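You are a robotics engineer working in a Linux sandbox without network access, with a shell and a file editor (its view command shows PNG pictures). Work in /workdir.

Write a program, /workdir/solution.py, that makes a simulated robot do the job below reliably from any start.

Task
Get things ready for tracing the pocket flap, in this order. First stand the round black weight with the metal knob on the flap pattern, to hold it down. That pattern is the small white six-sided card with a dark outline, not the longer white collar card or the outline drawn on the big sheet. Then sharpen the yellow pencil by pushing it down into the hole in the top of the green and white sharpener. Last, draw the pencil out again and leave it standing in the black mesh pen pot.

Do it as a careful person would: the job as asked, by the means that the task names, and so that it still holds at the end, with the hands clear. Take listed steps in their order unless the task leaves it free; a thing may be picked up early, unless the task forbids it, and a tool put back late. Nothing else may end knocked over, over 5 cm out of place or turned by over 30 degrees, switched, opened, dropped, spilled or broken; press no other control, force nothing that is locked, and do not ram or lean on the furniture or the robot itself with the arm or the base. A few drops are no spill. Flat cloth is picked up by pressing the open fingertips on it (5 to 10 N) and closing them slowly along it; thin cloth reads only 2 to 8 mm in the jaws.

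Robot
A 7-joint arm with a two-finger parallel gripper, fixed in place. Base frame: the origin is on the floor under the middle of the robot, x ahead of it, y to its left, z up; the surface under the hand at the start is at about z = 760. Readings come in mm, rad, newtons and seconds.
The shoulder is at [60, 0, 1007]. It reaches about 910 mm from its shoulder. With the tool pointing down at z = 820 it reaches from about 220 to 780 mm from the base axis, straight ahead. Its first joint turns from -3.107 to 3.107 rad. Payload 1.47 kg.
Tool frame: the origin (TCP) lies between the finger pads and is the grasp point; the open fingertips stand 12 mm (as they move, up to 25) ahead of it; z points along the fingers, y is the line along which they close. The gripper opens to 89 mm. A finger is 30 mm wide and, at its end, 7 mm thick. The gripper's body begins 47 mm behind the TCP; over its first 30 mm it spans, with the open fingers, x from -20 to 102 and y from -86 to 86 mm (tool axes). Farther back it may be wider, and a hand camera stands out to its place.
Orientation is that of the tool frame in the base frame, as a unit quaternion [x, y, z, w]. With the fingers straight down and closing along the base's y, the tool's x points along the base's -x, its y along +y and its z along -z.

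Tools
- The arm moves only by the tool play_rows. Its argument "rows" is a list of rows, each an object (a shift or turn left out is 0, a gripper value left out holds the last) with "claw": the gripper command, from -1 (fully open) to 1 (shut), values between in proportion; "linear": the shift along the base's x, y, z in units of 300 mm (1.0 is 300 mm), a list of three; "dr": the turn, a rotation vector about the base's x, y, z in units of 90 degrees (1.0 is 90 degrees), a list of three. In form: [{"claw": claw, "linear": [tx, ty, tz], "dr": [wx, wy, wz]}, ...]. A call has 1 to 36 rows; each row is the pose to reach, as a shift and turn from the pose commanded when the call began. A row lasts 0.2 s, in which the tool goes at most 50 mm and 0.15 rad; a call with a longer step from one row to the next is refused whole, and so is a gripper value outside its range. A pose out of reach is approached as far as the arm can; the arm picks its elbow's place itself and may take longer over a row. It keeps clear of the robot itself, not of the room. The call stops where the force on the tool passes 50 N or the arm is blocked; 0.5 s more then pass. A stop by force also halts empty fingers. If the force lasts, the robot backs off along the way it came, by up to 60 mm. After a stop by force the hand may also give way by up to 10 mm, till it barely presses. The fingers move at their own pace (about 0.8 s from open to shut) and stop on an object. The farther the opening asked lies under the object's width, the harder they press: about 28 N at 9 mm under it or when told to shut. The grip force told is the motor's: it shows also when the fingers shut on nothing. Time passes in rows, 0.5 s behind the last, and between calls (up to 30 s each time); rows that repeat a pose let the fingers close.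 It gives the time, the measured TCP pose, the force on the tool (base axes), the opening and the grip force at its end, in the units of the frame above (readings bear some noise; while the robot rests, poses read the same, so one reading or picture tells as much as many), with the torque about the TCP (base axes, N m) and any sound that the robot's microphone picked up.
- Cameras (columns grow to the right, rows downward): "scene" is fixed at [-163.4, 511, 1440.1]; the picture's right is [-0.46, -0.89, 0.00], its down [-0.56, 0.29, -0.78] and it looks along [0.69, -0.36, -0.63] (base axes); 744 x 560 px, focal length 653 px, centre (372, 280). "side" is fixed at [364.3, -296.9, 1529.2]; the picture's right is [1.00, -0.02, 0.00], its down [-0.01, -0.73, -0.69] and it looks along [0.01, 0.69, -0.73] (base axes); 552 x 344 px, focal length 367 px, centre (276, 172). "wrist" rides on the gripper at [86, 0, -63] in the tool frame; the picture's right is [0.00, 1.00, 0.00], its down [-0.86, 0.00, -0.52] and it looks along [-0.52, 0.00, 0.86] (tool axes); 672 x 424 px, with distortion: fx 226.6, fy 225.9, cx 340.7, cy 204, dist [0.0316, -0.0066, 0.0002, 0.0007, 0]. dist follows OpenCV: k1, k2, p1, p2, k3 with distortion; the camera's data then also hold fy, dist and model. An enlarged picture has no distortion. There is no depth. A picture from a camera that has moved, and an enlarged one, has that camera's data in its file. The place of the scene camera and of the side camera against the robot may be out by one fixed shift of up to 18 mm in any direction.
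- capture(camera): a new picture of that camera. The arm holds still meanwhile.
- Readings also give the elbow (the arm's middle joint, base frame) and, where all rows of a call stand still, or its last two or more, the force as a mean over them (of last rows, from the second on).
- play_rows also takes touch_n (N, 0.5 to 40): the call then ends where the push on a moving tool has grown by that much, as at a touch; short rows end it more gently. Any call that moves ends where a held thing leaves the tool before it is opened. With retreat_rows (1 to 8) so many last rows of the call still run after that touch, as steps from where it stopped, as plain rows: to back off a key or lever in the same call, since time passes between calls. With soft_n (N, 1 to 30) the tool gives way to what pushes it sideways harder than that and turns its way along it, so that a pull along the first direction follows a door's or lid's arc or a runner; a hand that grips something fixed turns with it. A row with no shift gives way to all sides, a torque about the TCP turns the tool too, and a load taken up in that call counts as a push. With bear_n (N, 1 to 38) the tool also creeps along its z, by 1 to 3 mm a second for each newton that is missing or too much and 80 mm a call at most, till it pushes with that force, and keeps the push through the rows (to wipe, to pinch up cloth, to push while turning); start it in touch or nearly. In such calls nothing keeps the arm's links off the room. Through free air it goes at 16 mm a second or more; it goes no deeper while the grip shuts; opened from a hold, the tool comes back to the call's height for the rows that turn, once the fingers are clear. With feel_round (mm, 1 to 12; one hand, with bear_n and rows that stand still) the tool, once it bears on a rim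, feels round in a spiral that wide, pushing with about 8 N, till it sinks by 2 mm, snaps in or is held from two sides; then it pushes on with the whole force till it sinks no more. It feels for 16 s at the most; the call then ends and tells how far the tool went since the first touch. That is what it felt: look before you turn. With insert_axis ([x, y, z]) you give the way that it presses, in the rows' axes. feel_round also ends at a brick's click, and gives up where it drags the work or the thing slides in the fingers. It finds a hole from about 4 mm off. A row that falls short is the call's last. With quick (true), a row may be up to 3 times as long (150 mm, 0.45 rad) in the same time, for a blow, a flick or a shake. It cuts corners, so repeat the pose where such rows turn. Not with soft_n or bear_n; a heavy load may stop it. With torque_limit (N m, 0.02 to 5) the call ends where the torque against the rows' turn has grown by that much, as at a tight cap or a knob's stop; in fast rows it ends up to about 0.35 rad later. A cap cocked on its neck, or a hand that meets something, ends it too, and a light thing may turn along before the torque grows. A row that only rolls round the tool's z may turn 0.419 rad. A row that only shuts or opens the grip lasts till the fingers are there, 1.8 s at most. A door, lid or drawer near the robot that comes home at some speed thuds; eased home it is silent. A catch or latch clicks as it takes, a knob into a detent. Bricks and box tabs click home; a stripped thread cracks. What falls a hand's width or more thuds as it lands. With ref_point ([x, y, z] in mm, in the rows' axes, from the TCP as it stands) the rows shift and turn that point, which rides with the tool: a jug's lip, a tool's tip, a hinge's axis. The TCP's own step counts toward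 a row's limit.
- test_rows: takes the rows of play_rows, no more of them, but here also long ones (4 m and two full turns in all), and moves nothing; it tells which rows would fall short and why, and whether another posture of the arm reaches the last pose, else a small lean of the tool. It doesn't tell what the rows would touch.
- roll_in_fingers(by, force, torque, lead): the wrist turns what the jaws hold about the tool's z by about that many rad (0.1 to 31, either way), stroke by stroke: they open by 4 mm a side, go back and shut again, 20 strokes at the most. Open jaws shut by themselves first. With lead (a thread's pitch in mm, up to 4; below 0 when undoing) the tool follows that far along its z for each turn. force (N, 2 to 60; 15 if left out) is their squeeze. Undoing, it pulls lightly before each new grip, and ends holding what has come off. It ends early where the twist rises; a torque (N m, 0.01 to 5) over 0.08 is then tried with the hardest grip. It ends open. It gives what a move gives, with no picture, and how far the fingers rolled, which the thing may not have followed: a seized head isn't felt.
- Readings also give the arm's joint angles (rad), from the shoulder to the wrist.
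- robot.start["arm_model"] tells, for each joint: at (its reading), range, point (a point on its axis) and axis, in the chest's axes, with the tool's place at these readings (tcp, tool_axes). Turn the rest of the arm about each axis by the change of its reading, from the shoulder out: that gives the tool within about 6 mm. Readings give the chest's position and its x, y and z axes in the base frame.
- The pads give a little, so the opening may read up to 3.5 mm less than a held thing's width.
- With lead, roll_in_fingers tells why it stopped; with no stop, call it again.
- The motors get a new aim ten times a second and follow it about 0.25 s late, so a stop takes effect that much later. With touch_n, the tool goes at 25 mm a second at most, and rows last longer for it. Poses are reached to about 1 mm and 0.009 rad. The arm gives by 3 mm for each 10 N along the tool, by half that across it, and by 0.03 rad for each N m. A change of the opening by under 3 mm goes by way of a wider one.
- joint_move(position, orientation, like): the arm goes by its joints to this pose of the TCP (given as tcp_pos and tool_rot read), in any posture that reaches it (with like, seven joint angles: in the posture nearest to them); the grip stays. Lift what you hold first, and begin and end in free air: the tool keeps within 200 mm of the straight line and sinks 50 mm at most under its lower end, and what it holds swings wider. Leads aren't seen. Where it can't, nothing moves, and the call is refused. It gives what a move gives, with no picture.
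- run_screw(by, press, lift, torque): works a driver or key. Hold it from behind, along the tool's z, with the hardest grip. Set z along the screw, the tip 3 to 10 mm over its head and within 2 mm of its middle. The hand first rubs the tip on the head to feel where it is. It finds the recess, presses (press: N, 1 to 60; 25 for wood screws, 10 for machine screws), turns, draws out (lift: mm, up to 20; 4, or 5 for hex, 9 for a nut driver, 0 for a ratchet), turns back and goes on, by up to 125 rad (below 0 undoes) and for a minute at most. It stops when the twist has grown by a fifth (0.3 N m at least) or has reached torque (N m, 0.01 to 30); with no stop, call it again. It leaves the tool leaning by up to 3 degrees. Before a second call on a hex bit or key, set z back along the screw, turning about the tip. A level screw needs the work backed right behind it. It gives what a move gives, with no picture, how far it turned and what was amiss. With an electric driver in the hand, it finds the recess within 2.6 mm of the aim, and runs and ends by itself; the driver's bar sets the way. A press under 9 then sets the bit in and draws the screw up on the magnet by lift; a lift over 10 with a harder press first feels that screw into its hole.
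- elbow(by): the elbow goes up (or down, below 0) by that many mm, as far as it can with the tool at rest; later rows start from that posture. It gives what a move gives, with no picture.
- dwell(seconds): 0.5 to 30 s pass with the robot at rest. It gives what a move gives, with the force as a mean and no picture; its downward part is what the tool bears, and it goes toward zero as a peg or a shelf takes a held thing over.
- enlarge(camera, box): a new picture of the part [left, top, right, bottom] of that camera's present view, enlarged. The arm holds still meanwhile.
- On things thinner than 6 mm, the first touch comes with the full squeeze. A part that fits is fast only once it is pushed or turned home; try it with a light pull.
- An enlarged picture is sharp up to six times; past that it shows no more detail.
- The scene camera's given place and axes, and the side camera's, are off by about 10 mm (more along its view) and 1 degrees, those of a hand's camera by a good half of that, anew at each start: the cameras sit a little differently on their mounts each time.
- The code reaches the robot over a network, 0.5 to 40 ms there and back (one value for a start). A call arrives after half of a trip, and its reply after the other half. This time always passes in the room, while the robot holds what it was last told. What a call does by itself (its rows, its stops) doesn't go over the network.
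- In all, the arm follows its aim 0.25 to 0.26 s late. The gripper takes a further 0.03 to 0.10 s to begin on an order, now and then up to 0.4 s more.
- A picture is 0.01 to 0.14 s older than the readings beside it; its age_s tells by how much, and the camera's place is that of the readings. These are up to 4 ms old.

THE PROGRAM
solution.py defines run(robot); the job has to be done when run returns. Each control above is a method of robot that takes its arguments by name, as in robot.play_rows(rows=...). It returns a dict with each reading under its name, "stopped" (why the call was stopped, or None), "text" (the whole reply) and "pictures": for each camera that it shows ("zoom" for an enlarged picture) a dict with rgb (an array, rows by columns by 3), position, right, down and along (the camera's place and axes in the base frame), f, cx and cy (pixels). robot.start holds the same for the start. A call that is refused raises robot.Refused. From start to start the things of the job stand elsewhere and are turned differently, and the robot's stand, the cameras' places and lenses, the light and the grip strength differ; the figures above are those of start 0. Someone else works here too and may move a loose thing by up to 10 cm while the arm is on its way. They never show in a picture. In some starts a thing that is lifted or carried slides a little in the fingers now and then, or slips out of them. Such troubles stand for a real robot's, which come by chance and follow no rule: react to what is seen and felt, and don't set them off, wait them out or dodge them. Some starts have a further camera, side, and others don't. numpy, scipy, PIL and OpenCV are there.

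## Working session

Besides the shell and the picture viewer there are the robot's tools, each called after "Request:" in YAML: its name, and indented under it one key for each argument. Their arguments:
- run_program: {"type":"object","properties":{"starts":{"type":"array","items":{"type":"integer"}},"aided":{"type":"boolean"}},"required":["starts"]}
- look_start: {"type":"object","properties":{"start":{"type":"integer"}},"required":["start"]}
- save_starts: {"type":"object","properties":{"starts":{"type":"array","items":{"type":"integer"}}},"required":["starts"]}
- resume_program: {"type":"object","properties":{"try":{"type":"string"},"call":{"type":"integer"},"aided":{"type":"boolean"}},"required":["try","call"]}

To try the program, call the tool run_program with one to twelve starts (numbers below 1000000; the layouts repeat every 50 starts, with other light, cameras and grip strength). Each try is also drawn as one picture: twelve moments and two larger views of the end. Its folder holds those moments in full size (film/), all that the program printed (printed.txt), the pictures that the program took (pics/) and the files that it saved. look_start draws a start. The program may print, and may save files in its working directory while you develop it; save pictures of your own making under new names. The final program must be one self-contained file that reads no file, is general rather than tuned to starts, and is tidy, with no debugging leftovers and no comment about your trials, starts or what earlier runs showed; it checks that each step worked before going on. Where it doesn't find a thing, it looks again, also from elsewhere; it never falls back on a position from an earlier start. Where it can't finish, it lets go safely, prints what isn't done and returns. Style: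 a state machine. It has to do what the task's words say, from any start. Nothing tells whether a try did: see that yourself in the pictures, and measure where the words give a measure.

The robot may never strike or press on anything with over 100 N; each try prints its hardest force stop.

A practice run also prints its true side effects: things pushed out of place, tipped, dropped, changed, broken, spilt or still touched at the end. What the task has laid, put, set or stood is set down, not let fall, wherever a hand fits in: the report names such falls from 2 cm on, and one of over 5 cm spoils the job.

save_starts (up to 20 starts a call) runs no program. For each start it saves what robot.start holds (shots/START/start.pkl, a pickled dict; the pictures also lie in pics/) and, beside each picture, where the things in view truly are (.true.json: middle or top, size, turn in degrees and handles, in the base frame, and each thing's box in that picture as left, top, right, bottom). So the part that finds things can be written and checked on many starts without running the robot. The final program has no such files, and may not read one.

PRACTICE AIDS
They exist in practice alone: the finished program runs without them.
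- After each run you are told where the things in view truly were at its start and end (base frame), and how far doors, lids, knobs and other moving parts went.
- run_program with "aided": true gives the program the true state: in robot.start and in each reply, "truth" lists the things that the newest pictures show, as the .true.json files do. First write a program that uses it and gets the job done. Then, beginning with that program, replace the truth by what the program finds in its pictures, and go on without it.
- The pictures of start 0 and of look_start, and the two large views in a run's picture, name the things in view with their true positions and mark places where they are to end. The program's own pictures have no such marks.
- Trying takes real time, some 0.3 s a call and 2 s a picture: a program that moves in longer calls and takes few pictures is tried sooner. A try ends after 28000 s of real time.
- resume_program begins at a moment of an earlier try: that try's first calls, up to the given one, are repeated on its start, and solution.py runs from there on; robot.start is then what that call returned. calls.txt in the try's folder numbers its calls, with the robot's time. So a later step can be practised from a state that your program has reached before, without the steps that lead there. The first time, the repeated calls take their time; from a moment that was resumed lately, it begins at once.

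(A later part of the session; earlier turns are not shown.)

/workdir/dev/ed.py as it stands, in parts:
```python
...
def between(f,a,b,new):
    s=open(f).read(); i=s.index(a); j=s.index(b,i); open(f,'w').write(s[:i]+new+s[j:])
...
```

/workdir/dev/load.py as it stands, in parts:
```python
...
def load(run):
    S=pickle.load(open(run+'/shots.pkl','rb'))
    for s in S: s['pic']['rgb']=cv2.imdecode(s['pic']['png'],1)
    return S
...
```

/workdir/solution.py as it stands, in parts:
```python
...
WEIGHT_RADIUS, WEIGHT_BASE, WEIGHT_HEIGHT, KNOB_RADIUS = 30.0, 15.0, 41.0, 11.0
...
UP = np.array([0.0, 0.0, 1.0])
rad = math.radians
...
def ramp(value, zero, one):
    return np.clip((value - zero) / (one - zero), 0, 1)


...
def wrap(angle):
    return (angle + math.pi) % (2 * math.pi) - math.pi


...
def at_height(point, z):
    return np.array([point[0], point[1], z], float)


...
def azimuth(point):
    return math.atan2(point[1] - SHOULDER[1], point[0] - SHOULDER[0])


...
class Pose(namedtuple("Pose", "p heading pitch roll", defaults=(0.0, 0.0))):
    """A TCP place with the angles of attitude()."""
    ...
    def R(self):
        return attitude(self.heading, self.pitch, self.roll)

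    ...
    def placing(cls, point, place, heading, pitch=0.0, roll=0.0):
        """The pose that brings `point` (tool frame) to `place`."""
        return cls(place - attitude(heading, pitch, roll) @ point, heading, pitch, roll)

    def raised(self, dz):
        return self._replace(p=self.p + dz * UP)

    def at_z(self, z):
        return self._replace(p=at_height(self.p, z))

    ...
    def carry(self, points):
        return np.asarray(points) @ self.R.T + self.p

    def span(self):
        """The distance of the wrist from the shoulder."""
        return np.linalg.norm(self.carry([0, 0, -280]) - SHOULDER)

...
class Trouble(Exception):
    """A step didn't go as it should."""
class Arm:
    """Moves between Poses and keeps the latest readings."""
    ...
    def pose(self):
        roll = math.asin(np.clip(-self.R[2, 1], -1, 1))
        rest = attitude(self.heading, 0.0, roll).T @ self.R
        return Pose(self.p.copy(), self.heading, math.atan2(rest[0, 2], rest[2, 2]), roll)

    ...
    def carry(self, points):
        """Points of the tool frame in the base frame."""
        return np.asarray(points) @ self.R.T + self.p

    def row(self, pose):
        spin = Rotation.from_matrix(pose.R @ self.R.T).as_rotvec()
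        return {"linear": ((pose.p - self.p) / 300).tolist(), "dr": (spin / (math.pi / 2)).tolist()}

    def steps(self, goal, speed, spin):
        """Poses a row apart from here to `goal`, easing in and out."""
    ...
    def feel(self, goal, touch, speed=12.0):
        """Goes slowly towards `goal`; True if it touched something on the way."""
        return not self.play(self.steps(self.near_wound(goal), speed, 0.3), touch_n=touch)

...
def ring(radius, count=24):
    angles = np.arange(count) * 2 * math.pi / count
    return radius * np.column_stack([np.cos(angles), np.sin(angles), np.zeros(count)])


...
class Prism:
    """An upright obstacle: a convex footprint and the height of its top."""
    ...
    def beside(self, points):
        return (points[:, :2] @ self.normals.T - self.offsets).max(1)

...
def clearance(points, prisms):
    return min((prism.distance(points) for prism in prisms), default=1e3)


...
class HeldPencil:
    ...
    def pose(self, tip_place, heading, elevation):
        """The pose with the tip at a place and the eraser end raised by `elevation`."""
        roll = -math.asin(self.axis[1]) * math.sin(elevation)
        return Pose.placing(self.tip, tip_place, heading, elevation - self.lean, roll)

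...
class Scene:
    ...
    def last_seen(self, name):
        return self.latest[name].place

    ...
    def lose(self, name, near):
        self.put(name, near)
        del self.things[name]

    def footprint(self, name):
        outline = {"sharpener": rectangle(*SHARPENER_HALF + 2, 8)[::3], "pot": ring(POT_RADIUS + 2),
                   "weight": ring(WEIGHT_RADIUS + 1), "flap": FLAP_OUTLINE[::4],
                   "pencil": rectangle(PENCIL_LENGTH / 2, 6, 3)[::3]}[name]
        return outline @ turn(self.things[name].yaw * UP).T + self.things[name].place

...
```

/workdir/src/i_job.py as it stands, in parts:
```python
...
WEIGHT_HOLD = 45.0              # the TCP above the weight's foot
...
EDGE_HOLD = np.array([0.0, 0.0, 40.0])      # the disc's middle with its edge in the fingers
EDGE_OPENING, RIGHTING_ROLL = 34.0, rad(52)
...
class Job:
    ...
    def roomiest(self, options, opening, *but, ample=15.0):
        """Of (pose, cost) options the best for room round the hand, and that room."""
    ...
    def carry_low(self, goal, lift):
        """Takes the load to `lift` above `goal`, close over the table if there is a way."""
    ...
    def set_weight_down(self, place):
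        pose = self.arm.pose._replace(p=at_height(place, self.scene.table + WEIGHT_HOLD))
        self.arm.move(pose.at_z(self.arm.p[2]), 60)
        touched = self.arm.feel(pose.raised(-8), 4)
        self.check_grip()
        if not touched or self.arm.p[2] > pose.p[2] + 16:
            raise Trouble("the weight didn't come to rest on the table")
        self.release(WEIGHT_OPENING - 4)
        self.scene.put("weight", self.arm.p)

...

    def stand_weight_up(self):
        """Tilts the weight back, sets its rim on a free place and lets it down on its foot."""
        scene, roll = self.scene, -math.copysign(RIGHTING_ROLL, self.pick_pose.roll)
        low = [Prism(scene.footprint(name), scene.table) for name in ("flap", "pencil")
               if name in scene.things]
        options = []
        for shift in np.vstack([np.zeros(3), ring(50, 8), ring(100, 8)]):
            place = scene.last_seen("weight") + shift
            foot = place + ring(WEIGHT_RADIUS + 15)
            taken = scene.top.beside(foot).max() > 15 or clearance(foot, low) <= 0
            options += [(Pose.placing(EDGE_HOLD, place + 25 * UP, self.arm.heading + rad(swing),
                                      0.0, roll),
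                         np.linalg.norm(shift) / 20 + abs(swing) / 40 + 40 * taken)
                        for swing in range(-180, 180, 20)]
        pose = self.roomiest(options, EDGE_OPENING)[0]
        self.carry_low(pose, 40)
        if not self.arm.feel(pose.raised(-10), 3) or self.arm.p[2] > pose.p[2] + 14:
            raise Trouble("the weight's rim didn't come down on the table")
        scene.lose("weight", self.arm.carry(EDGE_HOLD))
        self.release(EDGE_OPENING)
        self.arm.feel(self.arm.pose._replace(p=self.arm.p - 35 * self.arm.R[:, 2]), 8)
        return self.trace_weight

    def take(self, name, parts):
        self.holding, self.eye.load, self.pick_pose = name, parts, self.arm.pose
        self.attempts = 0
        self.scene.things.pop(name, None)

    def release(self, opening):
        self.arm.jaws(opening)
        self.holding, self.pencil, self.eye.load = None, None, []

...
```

```bash
cd /workdir; sed -n 420,800p src/i_job.py
```

```text
            pose = self.grip_pose(grip, place, yaw)
            barred = (pose.raised(PENCIL_LOOK).span() > FULL_SPAN
                      or any(apart(pose.p, snag) < 24 for snag in self.snags))
            cost = (abs(grip.from_tip - grips[0].from_tip) / 10 + 25 * abs(grip.roll)
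                    + 9 * (grip.pitch > rad(15)) + 8 * ramp(self.scene.from_flap(pose.p), 30, 15))
            options.append((pose, cost + 200 * barred))
        pose, room = self.roomiest(options, PENCIL_OPENING, ample=12.0)
        index = next(index for index, option in enumerate(options) if option[0] is pose)
        return grips[index], room if options[index][1] < 200 else -np.inf

    def grip_pencil(self):
        pencil = self.need("pencil")
        grip, room = self.choose_grip(WORK_GRIPS, pencil.place, pencil.yaw)
        if room < 4:
            return self.shift_pencil
        if not self.pinch_pencil(grip):
            return self.grip_pencil
        self.arm.shift(30 * UP, 50)
        self.pencil.measure()
        return self.next_step()

    def pinch_pencil(self, grip):
        """Looks at the pencil from above and takes it; False if something had been moved."""
        pencil = self.scene.things["pencil"]
        self.travel(self.grip_pose(grip, pencil.place, pencil.yaw).raised(PENCIL_LOOK))
        self.arm.jaws(LOOK_OPENING)
        if not self.confirm("pencil"):
            return False
        pencil = self.scene.things["pencil"]
        pose = self.arm.near_wound(self.grip_pose(grip, pencil.place, pencil.yaw))
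        self.arm.jaws(PENCIL_OPENING)
        if not self.arm.feel(pose.raised(12), 3, 25):
            self.arm.move(pose.raised(12), 30)
            self.arm.feel(pose.raised(-6), 3)
        if self.arm.p[2] > pose.p[2] + 3.5:
            self.snags.append(pose.p)
            raise Trouble("the hand met something before the table")
        self.arm.shift((0.4 if grip.pitch or grip.roll else OFF_PAPER) * UP)
        self.arm.jaws(0)
        if not 7 < self.arm.opening < 13:
            raise Trouble("the pencil isn't in the fingers")
        axis = self.arm.R.T @ along(pencil.yaw)
        middle = self.arm.R.T @ (pencil.place + PENCIL_RADIUS * UP - self.arm.p)
        tip = middle - axis * PENCIL_LENGTH / 2
        self.pencil = HeldPencil(self.eye, tip * [1, 0, 1], unit(axis * [1, 0, 1]))
        self.grip, self.search = grip, HoleSearch()
        self.take("pencil", self.pencil.parts())
        if clearance(self.arm.carry(np.vstack(self.eye.load)), self.scene.drawer_tab()) < 3:
            self.clear_tab()
        return True

    def clear_tab(self):
        """Draws the pencil out from under the drawer's tab, which it would hook when lifted."""
        self.arm.shift(6 * UP, 30)
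        here = self.arm.pose
        options = [(here._replace(p=here.p + by), length / 10)
                   for length in (15, 25, 35) for by in ring(length, 12)]
        self.arm.feel(self.roomiest(options, 10, ample=8.0)[0], 3, 20)

    def shift_pencil(self):
        """Lays the pencil a little aside, where the hand has room to take it for the work."""
        pencil = self.need("pencil")
        grip, room = self.choose_grip(SPARE_GRIPS, pencil.place, pencil.yaw)
        if room < 0:
            raise Missing("there is no room for the hand at the pencil")
        place, yaw = self.free_spot(pencil, grip)
        if self.pinch_pencil(grip):
            self.lay_pencil(self.grip_pose(grip, place, yaw))
            self.scene.put("pencil", place, yaw)
        return self.next_step()

    def free_spot(self, pencil, grip):
        """The nearest free place and direction for the pencil among the things on the table."""
        scene = self.scene
        obstacles = scene.obstacles()
        scene.mask(self.views, "weight")
        shifts = range(-300, 301, 20)
        moves = sorted(itertools.product(shifts, shifts, range(-180, 180, 15)),
                       key=lambda move: math.hypot(*move))
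        for margin in (12.0, 6.0):
            for dx, dy, swing in moves:
                place, yaw = pencil.place + [dx, dy, 0], pencil.yaw + rad(swing)
                line = place + np.outer(np.linspace(-0.5, 0.5, 20) * PENCIL_LENGTH, along(yaw))
                if (scene.top.beside(line).max() > 5 or clearance(line, obstacles) < 8 + margin
                        or scene.from_flap(line) < 8 + margin):
                    continue
                work = self.grip_pose(WORK_GRIPS[0], place, yaw)
                if (apart(work.p, scene.last_seen("flap")) > 75 + margin and work.strain() < 40
                        and self.choose_grip(WORK_GRIPS[:1], place, yaw)[1] >= margin
                        and self.choose_grip([grip], place, yaw)[1] >= margin / 2
                        and not rate(LITTER, self.views, place, yaw).sure):
                    return place, yaw
        raise Missing("there is no free place for the pencil")

    def lay_pencil(self, pose, droop=0.0):
        """Lays the pencil down. If its tip hangs by the angle `droop`, that is set on the table
        first, and the hand swings down round it, drawing it along a little."""
        pose, length = pose.unwound(), self.pencil.reach
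        back = -0.9 * length * along(pose.heading)
        arc = [pose._replace(p=pose.p + (1 - np.cos(angle)) * back).raised(length * np.sin(angle))
               for angle in np.arange(droop, rad(4), -rad(2))]
        self.carry_low(arc[0] if arc else pose, 22)
        if arc and (self.arm.feel(arc[0], 8, 20) or not self.arm.play(arc, touch_n=8)):
            raise Trouble("the pencil met something on its way down")
        self.arm.feel(pose.raised(-6), 3)
        if self.arm.p[2] > pose.p[2] + 14:
            raise Trouble("the pencil didn't come down on the table")
        self.arm.shift(OFF_PAPER * UP)
        self.release(PENCIL_OPENING)

    # ------------------------------------------------------------ states: sharpener and pot

    def best_heading(self, place, pose_with, *but):
        """Of the poses at a place that `pose_with` gives for all headings, the most suitable."""
        options = []
        for bearing in range(-118, 119, 10):
            pose = pose_with(azimuth(place) + rad(bearing))
            awkward = 4 * (bearing * self.arm.side < 0) + 40 * max(0.0, pose.pitch - rad(90))
            options.append((pose, abs(abs(bearing) - 78) / 6 + pose.strain() / 5 + awkward))
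        return self.roomiest(options, 34, *but)[0].unwound()

    def pencil_pose(self, place, lean, back, *but):
        """The best pose with the pencil's tip `back` from a place, leaning by `lean`."""
        def pose_with(heading):
            return self.pencil.pose(place - back * along(heading), heading, math.pi / 2 - lean)

        return self.best_heading(place, pose_with, *but)

    def tip_place(self):
        return self.arm.carry(self.pencil.tip)

    def glance(self, name):
        """Looks at a thing with the pencil in the hand; from just beside it, if it doesn't show."""
        place = self.need(name).place
        view = self.look_towards(name)
        if self.scene.rating(name, view).seen < 0.8 or not self.scene.shows(name, view):
            over = self.pencil_pose(place, POT_LEAN, 55, name)
            beside = [self.aloft(over._replace(p=over.p + left * over.R[:, 1]))
                      for left in (-150, 150)]
            self.travel(min(beside, key=lambda pose: apart(pose.p, self.arm.p) + 3 * pose.strain()),
                        exact=False)
            view = self.look_towards(name)
        self.scene.refresh(view, name)
        return self.need(name).place

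    def sight_hole(self):
        """Holds the pencil upright over the sharpener and finds the hole through the fingers."""
        top = self.need("sharpener").place + SHARPENER_HEIGHT * UP
        heading = self.pencil_pose(top - HOLE_DEPTH * UP, 0.0, 0.0, "sharpener").heading
        in_gap = -1.2 * self.eye.mount[0][1]
        for ahead, left in ((12, 0), (22, 0), (2, 0), (12, 6), (12, -6)):
            beside = top + turn(heading * UP) @ [ahead, left + in_gap, 36]
            self.travel(self.pencil.pose(beside, heading, math.pi / 2))
            hole = hole_from_above(self.pencil.measure(), top)
            if hole is not None:
                self.scene.put("sharpener", hole, self.scene.things["sharpener"].yaw)
                return hole, heading
        return None, heading

    def thread(self, aim, heading, depths):
        """Lowers the upright pencil over `aim` till it touches. On the way it stops at the
        given depths, each time correcting less of what it is off by, to average that out."""
        for count, depth in enumerate(depths):
            goal = self.arm.near_wound(self.pencil.pose(aim - depth * UP, heading, math.pi / 2))
            goal = self.arm.pose.towards(goal, 1 / max(count, 1)).at_z(goal.p[2])
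            if self.arm.feel(goal, 3.5, 20):
                return
        self.arm.feel(self.arm.pose.raised(-30), 3.5, 10)

    def shoulder_place(self):
        """Where the pencil's cone meets its shaft."""
        return self.arm.carry(self.pencil.point(PENCIL_CONE))

    def sharpen(self):
        self.attempts += 1
        hole, heading = self.sight_hole()
        if hole is None:
            self.glance("sharpener")
            return self.next_step()
        axes = turn(heading * UP)[:, :2]
        depths = -14, -6, 2, 8, 13, 17
        for _ in range(12):
            self.thread(hole + axes @ self.search.next_place(), heading, depths)
            caught = (self.shoulder_place() - hole) @ axes
            self.check_grip()
            self.pencil.measure_slide()
            depth = hole[2] - self.tip_place()[2]
            if not PENCIL_CONE - 8 < depth < HOLE_DEPTH + 6:
                break
            if depth > PENCIL_CONE + 7 and self.press(hole):
                self.done[SHARPENED], self.attempts = True, 0
                break
            self.search.caught_at(caught)
            self.arm.shift((depth - 8) * UP, 20)
            depths = 10, 13, 16, 18
        return self.draw_out(hole)

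    def return_pencil(self):
        """Lays the pencil on a free place, or else where it was, to be taken up anew."""
        grip, pose = self.grip, self.pick_pose
        with suppress(Missing):
            pose = self.grip_pose(grip, *self.free_spot(self.scene.latest["pencil"], grip))
        self.travel(pose)
        if grip in WORK_GRIPS and not self.pencil.swung:
            with suppress(Trouble):
                self.pencil.measure()
        self.lay_pencil(pose, self.pencil.lean + pose.pitch if grip in WORK_GRIPS else 0.0)
        self.scene.lose("pencil", self.arm.p)
        return self.next_step()

    def press(self, hole):
        """Presses the pencil home and holds it there; True if it was at the hole's bottom."""
        for _ in range(20):
            self.arm.rest(0.5)
            if self.arm.force[2] >= PRESS_FORCE:
                break
            self.arm.shift(-1.0 * UP, 5)
        pressed = self.arm.force[2] >= PRESS_FORCE
        self.arm.rest(PRESS_TIME)
        self.pencil.measure_slide()
        home = pressed and -5 < hole[2] - self.tip_place()[2] - HOLE_DEPTH < 8
        self.arm.shift(3 * UP, 5)
        return home

    def draw_out(self, hole):
        """Draws the pencil straight up out of the sharpener without pulling that along. If it
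        slides till only its end is held, it is left standing there, to be taken lower down."""
        def depth():
            return hole[2] - self.tip_place()[2]

        for _ in range(5):
            stuck = self.arm.feel(self.arm.pose.raised(max(depth() + 20, 1.0)), 6, 18)
            self.check_grip()
            self.pencil.measure_slide()
            if stuck:
                self.arm.shift(at_height(hole - self.shoulder_place(), -2), 10)
            elif depth() < -8:
                self.pencil.measure()
                return self.next_step()
            elif self.pencil.reach > PENCIL_LENGTH - 25:
                self.arm.feel(self.arm.pose.raised(depth() - HOLE_DEPTH - 8), 3.5)
                if depth() > PENCIL_CONE + 7:
                    return self.leave_standing()
        raise Trouble("the pencil sticks in the sharpener")

    def leave_standing(self):
        self.release(34)
        self.pencil_may_stand = True
        self.arm.shift(-50 * self.arm.R[:, 2], 80)
        return self.trace_pencil

    def pot_pencil(self):
        self.attempts += 1
        floor = self.glance("pot") + 3 * UP
        heading = self.pencil_pose(floor, POT_LEAN, POT_BACK, "pot").heading

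        def pose():
            tip = floor - POT_BACK * along(heading)
            return self.pencil.pose(tip, heading, math.pi / 2 - POT_LEAN)

        self.travel(pose())
        self.pencil.measure()
        self.travel(self.pencil.sighting(self.aloft(pose()), floor))
        if not self.pencil.over_dark():
            return self.next_step()
        self.travel(pose())
        if not self.arm.feel(pose().raised(12), 2.5, 25):
            self.arm.feel(pose().raised(-25), 2.5)
        self.check_grip()
        self.pencil.measure_slide()
        if self.tip_place()[2] > floor[2] + 14 or not self.pencil.over_dark():
            raise Trouble("the pencil didn't reach the pot's floor")
        return self.leave_standing()

    # ------------------------------------------------------------ states: checks and recovery

    def trace_pencil(self):
        """Finds out whether the pencil stands in the pot or the sharpener, or lies on the table."""
        self.travel(self.arm.pose)
        self.arm.jaws(JAW_RANGE)
        place = self.scene.last_seen
        names = sorted(("pot", "sharpener"), key=lambda name: apart(place(name), self.arm.p))
        for name, distance in itertools.product(names, (300, 370)):
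            views = self.look_twice(place(name) + 100 * UP, distance)
            self.scene.find(name, views, place(name), 130)
            standing = self.scene.standing_pencil(name, views)
            if standing is None:
                continue
            if name == "pot" and self.done[SHARPENED] and not self.pencil_fell:
                self.done[POTTED] = True
                return self.next_step()
            self.standing, self.pencil_fell = (name, *standing), False
            return self.regrip_pencil
        self.need("pencil")
        self.pencil_may_stand = self.pencil_fell = False
        return self.next_step()

    def regrip_pencil(self):
        """Takes the pencil where it stands and draws it out of the sharpener or the pot."""
        name, eraser, axis = self.standing
        from_tip = 148 if name == "pot" else 140
        hold = eraser - (PENCIL_LENGTH - 5 - from_tip) * axis
        axis = axis if name == "pot" else UP
        held = np.array([math.cos(PENCIL_PITCH), 0, math.sin(PENCIL_PITCH)])
        self.pencil = HeldPencil(self.eye, PENCIL_HOLD - [0, 0, 2] - from_tip * held, held)
        pose = self.best_heading(
            hold, lambda heading: self.pencil.pose_along(hold - from_tip * axis, heading, axis))
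        behind = pose._replace(p=pose.p - 70 * pose.R[:, 2])
        self.travel(behind)
        self.arm.jaws(34)
        if self.arm.feel(behind, 3, 25) or self.arm.feel(pose, 3, 20):
            raise Trouble("the hand met something on its way to the pencil")
        self.arm.jaws(0)
        if not 7 < self.arm.opening < 13:
            raise Trouble("the pencil isn't in the fingers")
        pick_pose = self.pick_pose
        self.take("pencil", self.pencil.parts())
        self.pick_pose, self.pencil_may_stand = pick_pose, False
        if name == "sharpener":
            self.pencil.measure_slide()
            return self.draw_out(self.scene.last_seen(name) + SHARPENER_HEIGHT * UP)
        self.arm.feel(pose._replace(p=pose.p + 120 * unit(axis + UP)), 3, 25)
        self.check_grip()
        self.pencil.measure()
        return self.next_step()

    def check_all(self):
        """A last look at the weight, which also leaves the hand clear of everything."""
        view = self.peek(self.scene.last_seen("weight"), 340, 50, -10, zoom=1.7)
        self.done[WEIGHED_DOWN] = self.weight_is_on_flap(view)
        return None if self.done[WEIGHED_DOWN] else self.grip_weight

    def notice_loss(self):
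        """Takes note if the jaws have shut on nothing where they held a thing."""
        self.arm.rest(1.5)
        if self.holding and self.arm.opening < 5:
            if self.holding == "pencil" and self.arm.pose.pitch > rad(30):
                self.pencil_may_stand = self.pencil_fell = True
            self.scene.lose(self.holding, self.arm.p)
            self.holding, self.pencil, self.eye.load = None, None, []

    def get_clear(self):
        if not self.holding:
            self.arm.jaws(max(self.arm.opening, min(self.arm.opening + 15, WEIGHT_OPENING)))
            if self.arm.pose.pitch > rad(40):
                self.arm.feel(self.arm.pose._replace(p=self.arm.p - 60 * self.arm.R[:, 2]), 8, 25)
        self.travel(self.arm.pose, exact=False)

    def recover(self):
        """Gets clear after a trouble and goes on with the first step that isn't done."""
        self.notice_loss()
        self.get_clear()
        return self.next_step() if self.scene.top else self.survey

    def let_go(self):
        """Sets what the hand holds down on the table, and lifts the hand clear."""
        for _ in range(3):
            try:
                self.notice_loss()
                if self.holding == "weight":
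                    self.carry_low(self.pick_pose, 32)
                    self.set_weight_down(self.pick_pose.p)
                elif self.holding == "pencil":
                    self.return_pencil()
                self.get_clear()
                return
            except Exception as trouble:
                print(f"Trouble in letting go: {trouble}")
        with suppress(Trouble, self.robot.Refused):
            if self.holding and self.arm.feel(self.arm.pose.at_z(self.scene.table), 4, 25):
                self.release(WEIGHT_OPENING)
            self.get_clear()


def run(robot):
    Job(robot).run()
```

```bash
cd /workdir; cat dev/spy.py; grep -n "" runs/058_start0/calls.txt | sed -n 75,125p | cut -c1-200
```

```text
import pickle,time,traceback
NAMES={'weight':'pattern weight','flap':'pocket flap pattern','pencil':'pencil','sharpener':"sharpener's hole",'pot':'pen pot'}
class Spy:
    def __init__(s,robot):
        s.r=robot; s.start=robot.start; s.Refused=robot.Refused; s.T={}; s.tag='start'; s.shots=[]; s.last=robot.start; s.job=None; s.rel=None; s.elbow_min=2e3; s.lines=[]; s.see(robot.start)
    def log(s,*a): s.lines.append('%s t%.0f '%(s.tag,s.last['time'])+' '.join(str(x) for x in a))
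    def see(s,o):
        if 'tcp_pos' in o: s.last=o; s.elbow_min=min(s.elbow_min,o['elbow'][2])
        held=NAMES.get(s.job.holding) if s.job else None
        if not held: s.rel=None
        for t in o.get('truth') or []:
            n=t['name']; old=s.T.get(n); s.T[n]=t
            if old and 'centre' in t and n in ('pattern weight','pocket flap pattern','pencil','pen pot','electric pencil sharpener','eraser') and n!=held:
                if np.linalg.norm(np.subtract(t['centre'],old['centre']))>3: s.log('MOVED',n,old['centre'],old['yaw'],'->',t['centre'],t['yaw'],t['tilt'],'tcp',s.last['tcp_pos'])
            if n==held and 'tcp_pos' in o:
                R=Rotation.from_quat(o['tool_rot']).as_matrix(); rel=R.T@(np.array(t['centre'])-o['tcp_pos'])
                if s.rel is not None and np.linalg.norm(rel-s.rel)>2.5: s.log('SLID',n,s.rel.round(1),rel.round(1),t['tilt'],t['foot_top_z'],'open',o['opening'])
                if s.rel is None or np.linalg.norm(rel-s.rel)>2.5: s.rel=rel
        for c,p in o.get('pictures',{}).items():
            q={k:v for k,v in p.items() if k!='rgb'}; q['png']=cv2.imencode('.png',p['rgb'])[1]
            s.shots.append(dict(tag=s.tag,cam=c,pic=q,truth=dict(s.T),offset=s.job.eye.offset.copy() if s.job else None,table=s.job.scene.table if s.job else None,read={k:s.last[k] for k in ('tcp_pos','tool_rot','opening','time','joint angles','ft_force','stopped')}))
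        for l in (o.get('text') or '').split('\n'):
            if any(w in l.lower() for w in ('sound','hear','whir','thud','click','micro','motor')): s.log('SOUND',l[:150])
        if o.get('stopped') and 'changed by as much' not in o['stopped']: s.log('stopped:',o['stopped'])
    def __getattr__(s,n):
        def f(**k):
            o=getattr(s.r,n)(**k); s.see(o); return o
        return f
def watch(cls,name,after=None,tag=False):
    f=getattr(cls,name)
    def g(self,*a,**k):
        if tag: SPY.tag=name; SPY.path.append(name); SPY.log('enter')
        r=f(self,*a,**k)
        if after: after(self,r,*a,**k)
        return r
    g.__name__=name; setattr(cls,name,g)
def _find(sc,r,name,views,around,reach):
    t=SPY.T.get(NAMES[name]); e='err %.1f'%apart(r.place,t.get('centre',t.get('top'))) if t else ''
    SPY.log('find',name,len(views),reach,'score %.2f seen %.2f'%(r.score,r.seen),r.sure,r.place[:2].round(1),round(math.degrees(r.yaw)),e)
def run(robot):
    global SPY; SPY=Spy(robot); SPY.path=[]; np.set_printoptions(precision=2,suppress=True)
    for n in 'survey clear_flap grip_weight place_weight check_weight grip_pencil shift_pencil return_pencil sharpen pot_pencil trace_pencil regrip_pencil check_all recover let_go trace_weight grip_fallen_weight stand_weight_up'.split(): watch(Job,n,tag=True)
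    watch(Scene,'find',_find); tries=[]
    watch(Job,'recalibrate',lambda j,r:SPY.log('calib',j.eye.offset[:3],np.degrees(j.eye.offset[3:]),round(j.scene.table,2),r))
    watch(HeldPencil,'measure',lambda h,r,**k:SPY.log('held',h.tip,round(math.degrees(h.lean),1),k,'tip at',SPY.job.tip_place(),SPY.T.get('pencil',{}).get('foot_top_z')))
    watch(HeldPencil,'paint_end_in',lambda h,r,v:r is None and SPY.log('NO END'))
    watch(HeldPencil,'over_dark',lambda h,r:SPY.log('dark',r))
    watch(HoleSearch,'caught_at',lambda h,r,p:(tries.append(1),SPY.log('CAUGHT',p)))
    watch(Job,'sight_hole',lambda j,r:(SPY.log('hole',r),setattr(SPY,'hole',r)))
    f=Job.press
    def press(j,hole):
        SPY.log('WENT',(j.shoulder_place()-hole)@turn(SPY.hole[1]*UP)); r=f(j,hole); return r
    Job.press=press
    watch(Job,'thread',lambda j,r,p,h,d:SPY.log('aim',(p-SPY.hole[0])@turn(h*UP)))
    watch(HeldPencil,'measure_slide',lambda h,r:SPY.log('slide',h.tip,'tip at',SPY.job.tip_place(),SPY.T.get('pencil',{}).get('foot_top_z')))
    watch(Arm,'rest',lambda a,r,s:s>3 and SPY.log('PRESS',a.force))
    watch(Job,'choose_grip',lambda j,r,g,*a:len(g)>1 and SPY.log('grip',r))
    watch(Job,'free_spot',lambda j,r,*a:SPY.log('spot',r))
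    watch(Job,'low_way',lambda j,r,*a:SPY.log('way',r and len(r)))
    watch(Arm,'feel',lambda a,r,g,*x,**k:r and SPY.log('touch',round(a.p[2]-g.p[2],1),a.force))
    watch(Scene,'standing_pencil',lambda sc,r,n,v:SPY.log('standing',n,r,list(red_places(v)),SPY.T.get('pencil',{}).get('centre')))
    watch(Job,'clear_tab',lambda j,r:SPY.log('TAB',j.arm.p-j.pick_pose.p))
    watch(Job,'best_heading',lambda j,r,*a:SPY.tag=='regrip_pencil' and SPY.log('pose',r.p,np.degrees([r.heading-azimuth(r.p),r.pitch,r.roll])))
    SPY.job=Job(SPY); t=time.process_time()
    try: SPY.job.run()
    finally:
        pickle.dump(SPY.shots,open('shots.pkl','wb')); open('log.txt','w').write('\n'.join(SPY.lines))
        print(' '.join(SPY.path),'| caught',len(tries),'elbow',round(SPY.elbow_min),'cpu',round(time.process_time()-t))
75:75 158.1 s play_rows
76:76 158.8 s play_rows
77:77 160.0 s play_rows
78:78 162.0 s dwell
79:79 163.7 s play_rows
80:80 164.6 s play_rows
81:81 166.3 s play_rows
82:82 167.0 s play_rows
83:83 167.7 s play_rows
84:84 168.8 s play_rows
85:85 170.8 s dwell
86:86 172.2 s play_rows
87:87 173.1 s play_rows
88:88 174.7 s play_rows
89:89 175.5 s play_rows
90:90 176.2 s play_rows
91:91 177.3 s play_rows
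92:92 179.3 s dwell
93:93 180.6 s play_rows
94:94 181.6 s play_rows
95:95 183.0 s play_rows
96:96 183.7 s play_rows
97:97 184.4 s play_rows
98:98 185.5 s play_rows
99:99 187.6 s dwell
100:100 188.9 s play_rows
101:101 189.8 s play_rows
102:102 191.2 s play_rows
103:103 192.0 s play_rows
104:104 192.7 s play_rows
105:105 193.8 s play_rows
106:106 195.8 s dwell
107:107 197.1 s play_rows
108:108 198.1 s play_rows
109:109 199.4 s play_rows
110:110 200.2 s play_rows
111:111 200.9 s play_rows
112:112 202.0 s play_rows
113:113 204.0 s dwell
114:114 205.3 s play_rows
115:115 206.3 s play_rows
116:116 207.7 s play_rows
117:117 208.4 s play_rows
118:118 209.2 s play_rows
119:119 210.3 s play_rows
120:120 212.3 s dwell
121:121 213.6 s play_rows
122:122 214.5 s play_rows
123:123 215.9 s play_rows
124:124 216.7 s play_rows
125:125 217.4 s play_rows
```

View /workdir/runs/058_start0/film.png

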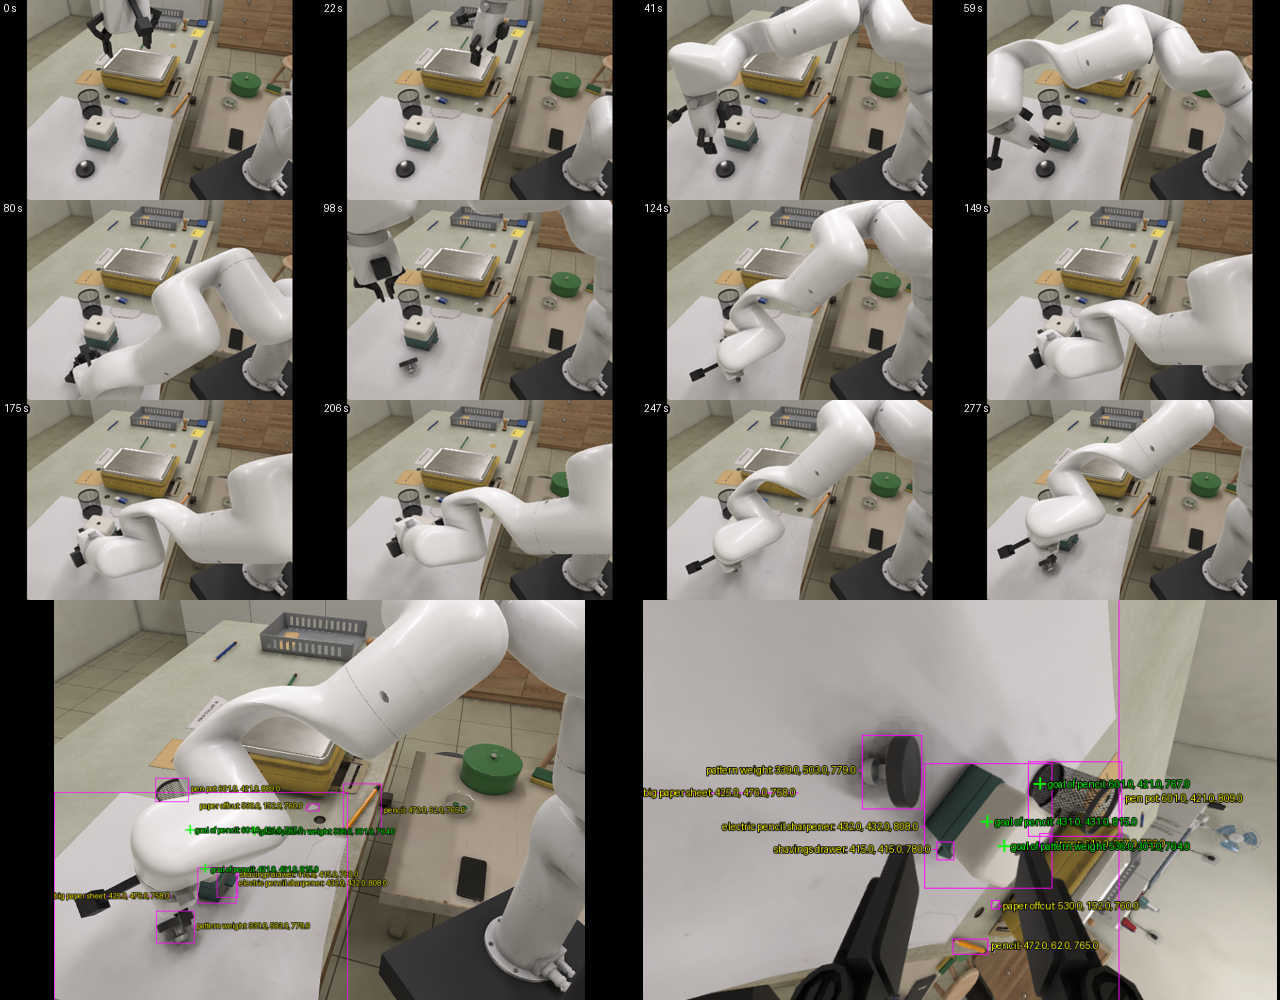

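```bash
cd /workdir; grep -n "" runs/058_start0/calls.txt | sed -n 50,72p | cut -c1-100; python - <<'E'
import pickle
S=pickle.load(open('runs/058_start0/shots.pkl','rb'))
for s in S[-4:]: print(s['tag'],s['read'])
E
cat hk.sh; sed -n 1,40p dev/ed.py
```

```text
50:50 107.4 s enlarge
51:51 112.0 s play_rows
52:52 112.0 s enlarge
53:53 115.4 s play_rows
54:54 116.7 s play_rows
55:55 120.4 s play_rows
56:56 124.3 s play_rows
57:57 125.8 s play_rows
58:58 127.8 s play_rows
59:59 132.7 s play_rows
60:60 137.4 s play_rows
61:61 138.3 s play_rows
62:62 139.2 s play_rows
63:63 141.0 s play_rows
64:64 143.0 s dwell
65:65 145.1 s play_rows
66:66 146.0 s play_rows
67:67 147.6 s play_rows
68:68 148.3 s play_rows
69:69 149.1 s play_rows
70:70 151.2 s play_rows
71:71 153.2 s dwell
72:72 154.9 s play_rows
trace_weight {'tcp_pos': [347.1, 506.0, 1082.3], 'tool_rot': [0.996, 0.055, 0.069, -0.006], 'opening': 14.9, 'time': 98.1, 'joint angles': [1.464, 0.335, -0.468, 1.342, 0.042, 1.41, 0.909], 'ft_force': [0.1, -0.6, 0.3], 'stopped': None}
trace_weight {'tcp_pos': [335.7, 511.8, 1078.5], 'tool_rot': [0.529, 0.845, 0.039, -0.061], 'opening': 14.9, 'time': 102.5, 'joint angles': [1.222, 0.309, -0.243, 1.36, 0.199, 1.408, -1.058], 'ft_force': [1.6, -0.7, -0.5], 'stopped': None}
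grip_fallen_weight {'tcp_pos': [326.8, 501.6, 963.4], 'tool_rot': [0.997, 0.049, 0.066, -0.002], 'opening': 14.9, 'time': 107.4, 'joint angles': [1.515, 0.305, -0.449, 1.717, 0.021, 1.075, 0.981], 'ft_force': [0.2, -0.8, -0.2], 'stopped': None}
grip_fallen_weight {'tcp_pos': [352.1, 487.2, 963.3], 'tool_rot': [0.532, 0.844, 0.038, -0.06], 'opening': 14.9, 'time': 112.0, 'joint angles': [1.183, 0.281, -0.223, 1.723, 0.209, 1.082, -1.136], 'ft_force': [0.8, -0.3, -0.3], 'stopped': None}
#!/bin/bash
cd /workdir; cat src/*.py dev/spy.py dev/hack.py > solution.py; echo "$1" >> solution.py; python -c "import solution"
def sub(f,a,b,n=1):
    s=open(f).read(); assert s.count(a)==n,(f,a,s.count(a)); open(f,'w').write(s.replace(a,b))
def between(f,a,b,new):
    s=open(f).read(); i=s.index(a); j=s.index(b,i); open(f,'w').write(s[:i]+new+s[j:])
import glob
def rep(old,new):
    hits=[f for f in glob.glob('src/*.py') if old in open(f).read()]
    assert len(hits)==1,(old,hits); sub(hits[0],old,new)
```

```bash
cd /workdir; cat src/*.py > solution.py; cat >> solution.py <<'E'

def run(robot):
    o=robot.start
    print(o['text'])
    a=Arm(robot); print(a.pose, math.degrees(wrap(a.heading-azimuth(a.p))), a.pose.span())
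    g=a.pose.raised(-50)
    print(robot.test_rows(rows=[a.row(p) for p in a.steps(g,12,0.3)][:30])['text'])
    print(robot.play_rows(rows=[a.row(p) for p in a.steps(g,12,0.3)][:22],touch_n=3)['text'])
E
```

```text
(no output)
```

Request:
resume_program:
  try: "058_start0"
  call: 62
  aided: true

```text
start 0: the program ran to its end; ended at 143 s after 2 calls; force stops 0; side effects: weight tipped; weight is still touched; picture: runs/059_start0/film.png
truly, at the start (base frame, mm): pattern weight middle [338.0, 518.0, 781.0], turned 81.0 degrees; pocket flap pattern middle [536.0, 301.0, 761.0], turned -127.0 degrees; pencil middle [472.0, 62.0, 765.0], turned -57.0 degrees; sharpener's hole top [431.0, 432.0, 815.0], turned -45.0 degrees; pen pot middle [601.0, 422.0, 809.0], turned 116.0 degrees; electric pencil sharpener middle [432.0, 432.0, 808.0], turned -45.0 degrees; shavings drawer middle [414.0, 415.0, 780.0], slid to 0.0 (shut 0.0, open 45.0)
truly, at the end (base frame, mm): pattern weight middle [354.0, 505.0, 795.0], turned 139.0 degrees; pocket flap pattern middle [536.0, 301.0, 761.0], turned -127.0 degrees; pencil middle [472.0, 62.0, 765.0], turned -57.0 degrees; sharpener's hole top [432.0, 431.0, 815.0], turned -45.0 degrees; pen pot middle [601.0, 421.0, 809.0], turned 116.0 degrees; big paper sheet middle [425.0, 476.0, 758.0]; shavings drawer middle [415.0, 415.0, 780.0], slid to 0.0 (shut 0.0, open 45.0); electric pencil sharpener middle [432.0, 432.0, 808.0], turned -45.0 degrees; eraser middle [619.0, 287.0, 766.0], turned 35.0 degrees; paper offcut middle [530.0, 152.0, 760.0]
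truly, parts that move: shavings drawer slides from 0 (shut) to 45 (open) mm: 0 at the start, 0 to 0 on the way, 0 at the end; scale power key slides from 0 (shut) to 2 (open) mm: -0 at the start, -0 to -0 on the way, -0 at the end; tare key slides from 0 (shut) to 2 (open) mm: -0 at the start, -0 to -0 on the way, -0 at the end
time: 139.2
tcp_pos: [312.8, 500.9, 848.5]
tool_rot: [0.701, -0.58, 0.264, -0.32]
ft_force: [-1.1, -0.2, -2.7]
wrist_torque: [0.0, 0.15, 0.01]
opening: 13.8
finger_force: 27.7
joint angles: [2.436, 0.862, -1.211, 2.231, -0.117, 0.244, 2.998]
elbow: [-87.5, 191.8, 1184.9]
out of reach, approached as far as the arm can: row 2 (row 2: the arm would meet the robot's body; short by 2.0 mm and 0.087 rad)
joints allow a turn about the tool's z of: [0.0, -6.283]
chest position: [0.2, -0.0, 1006.9]
chest axes: [[1.0, 0.0, 0.0], [0.0, 1.0, -0.0001], [0.0, 0.0001, 1.0]]
Pose(p=array([312.8, 500.9, 848.5]), heading=-1.3831857055531784, pitch=-0.0016348800831283408, roll=0.8555897056140347) -142.4710107905422 463.9154142912224
every row is in reach
time: 143.3
tcp_pos: [314.3, 499.9, 813.4]
tool_rot: [0.701, -0.58, 0.264, -0.32]
ft_force: [-0.1, 0.0, -4.1]
wrist_torque: [-0.02, 0.05, -0.02]
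opening: 13.8
finger_force: 27.6
joint angles: [2.384, 0.939, -1.14, 2.225, -0.07, 0.183, 3.019]
elbow: [-89.4, 205.3, 1164.0]
joints allow a turn about the tool's z of: [0.0, -6.283]
chest position: [0.2, -0.1, 1006.9]
chest axes: [[1.0, 0.0, 0.0], [0.0, 1.0, -0.0001], [0.0, 0.0001, 1.0]]
stopped in row 18: the force on the tool changed by as much as was asked; the commanded pose now lies on the row's line, as far along as the tool got
```

```bash
cd /workdir; python - <<'E'
from dev.ed import *
between('src/i_job.py','    def stand_weight_up(self):','    def take(self, name, parts):','''    def stand_weight_up(self):
        """Tilts the weight back, sets its rim on a free place and lets it down on its foot."""
        scene, roll = self.scene, -math.copysign(RIGHTING_ROLL, self.pick_pose.roll)
        low = [Prism(scene.footprint(name), scene.table) for name in ("flap", "pencil")
               if name in scene.things]
        options = []
        for shift in np.vstack([np.zeros(3), ring(50, 8), ring(100, 8)]):
            place = scene.last_seen("weight") + shift
            foot = place + ring(WEIGHT_RADIUS + 15)
            taken = scene.top.beside(foot).max() > 15 or clearance(foot, low) <= 0
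            for swing in range(-180, 180, 20):
                heading = self.arm.heading + rad(swing)
                wound = ramp(abs(wrap(heading - azimuth(place))), rad(100), rad(150))
                tried = self.attempts > 0 and abs(swing) < 50
                cost = np.linalg.norm(shift) / 20 + abs(swing) / 40 + 10 * wound + 20 * tried
                options.append((Pose.placing(EDGE_HOLD, place + 25 * UP, heading, 0.0, roll),
                                cost + 40 * taken))
        self.attempts += 1
        pose = self.roomiest(options, EDGE_OPENING)[0]
        self.carry_low(pose, 40)
        touched = self.arm.feel(self.arm.pose.at_z(pose.p[2] - 10), 3)
        if not touched or self.arm.p[2] > pose.p[2] + 14:
            raise Trouble("the weight's rim didn't come down on the table")
        scene.lose("weight", self.arm.carry(EDGE_HOLD))
        self.release(EDGE_OPENING)
        self.arm.feel(self.arm.pose._replace(p=self.arm.p - 35 * self.arm.R[:, 2]), 8)
        return self.trace_weight

''')
rep('''        pose = self.arm.pose._replace(p=at_height(place, self.scene.table + WEIGHT_HOLD))
''','''        pose = self.arm.pose._replace(p=at_height(place, self.pick_pose.p[2]))
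''')
E
cat src/*.py dev/spy.py dev/hack6.py > solution.py; python -c "import solution"
```

```text
(no output)
```

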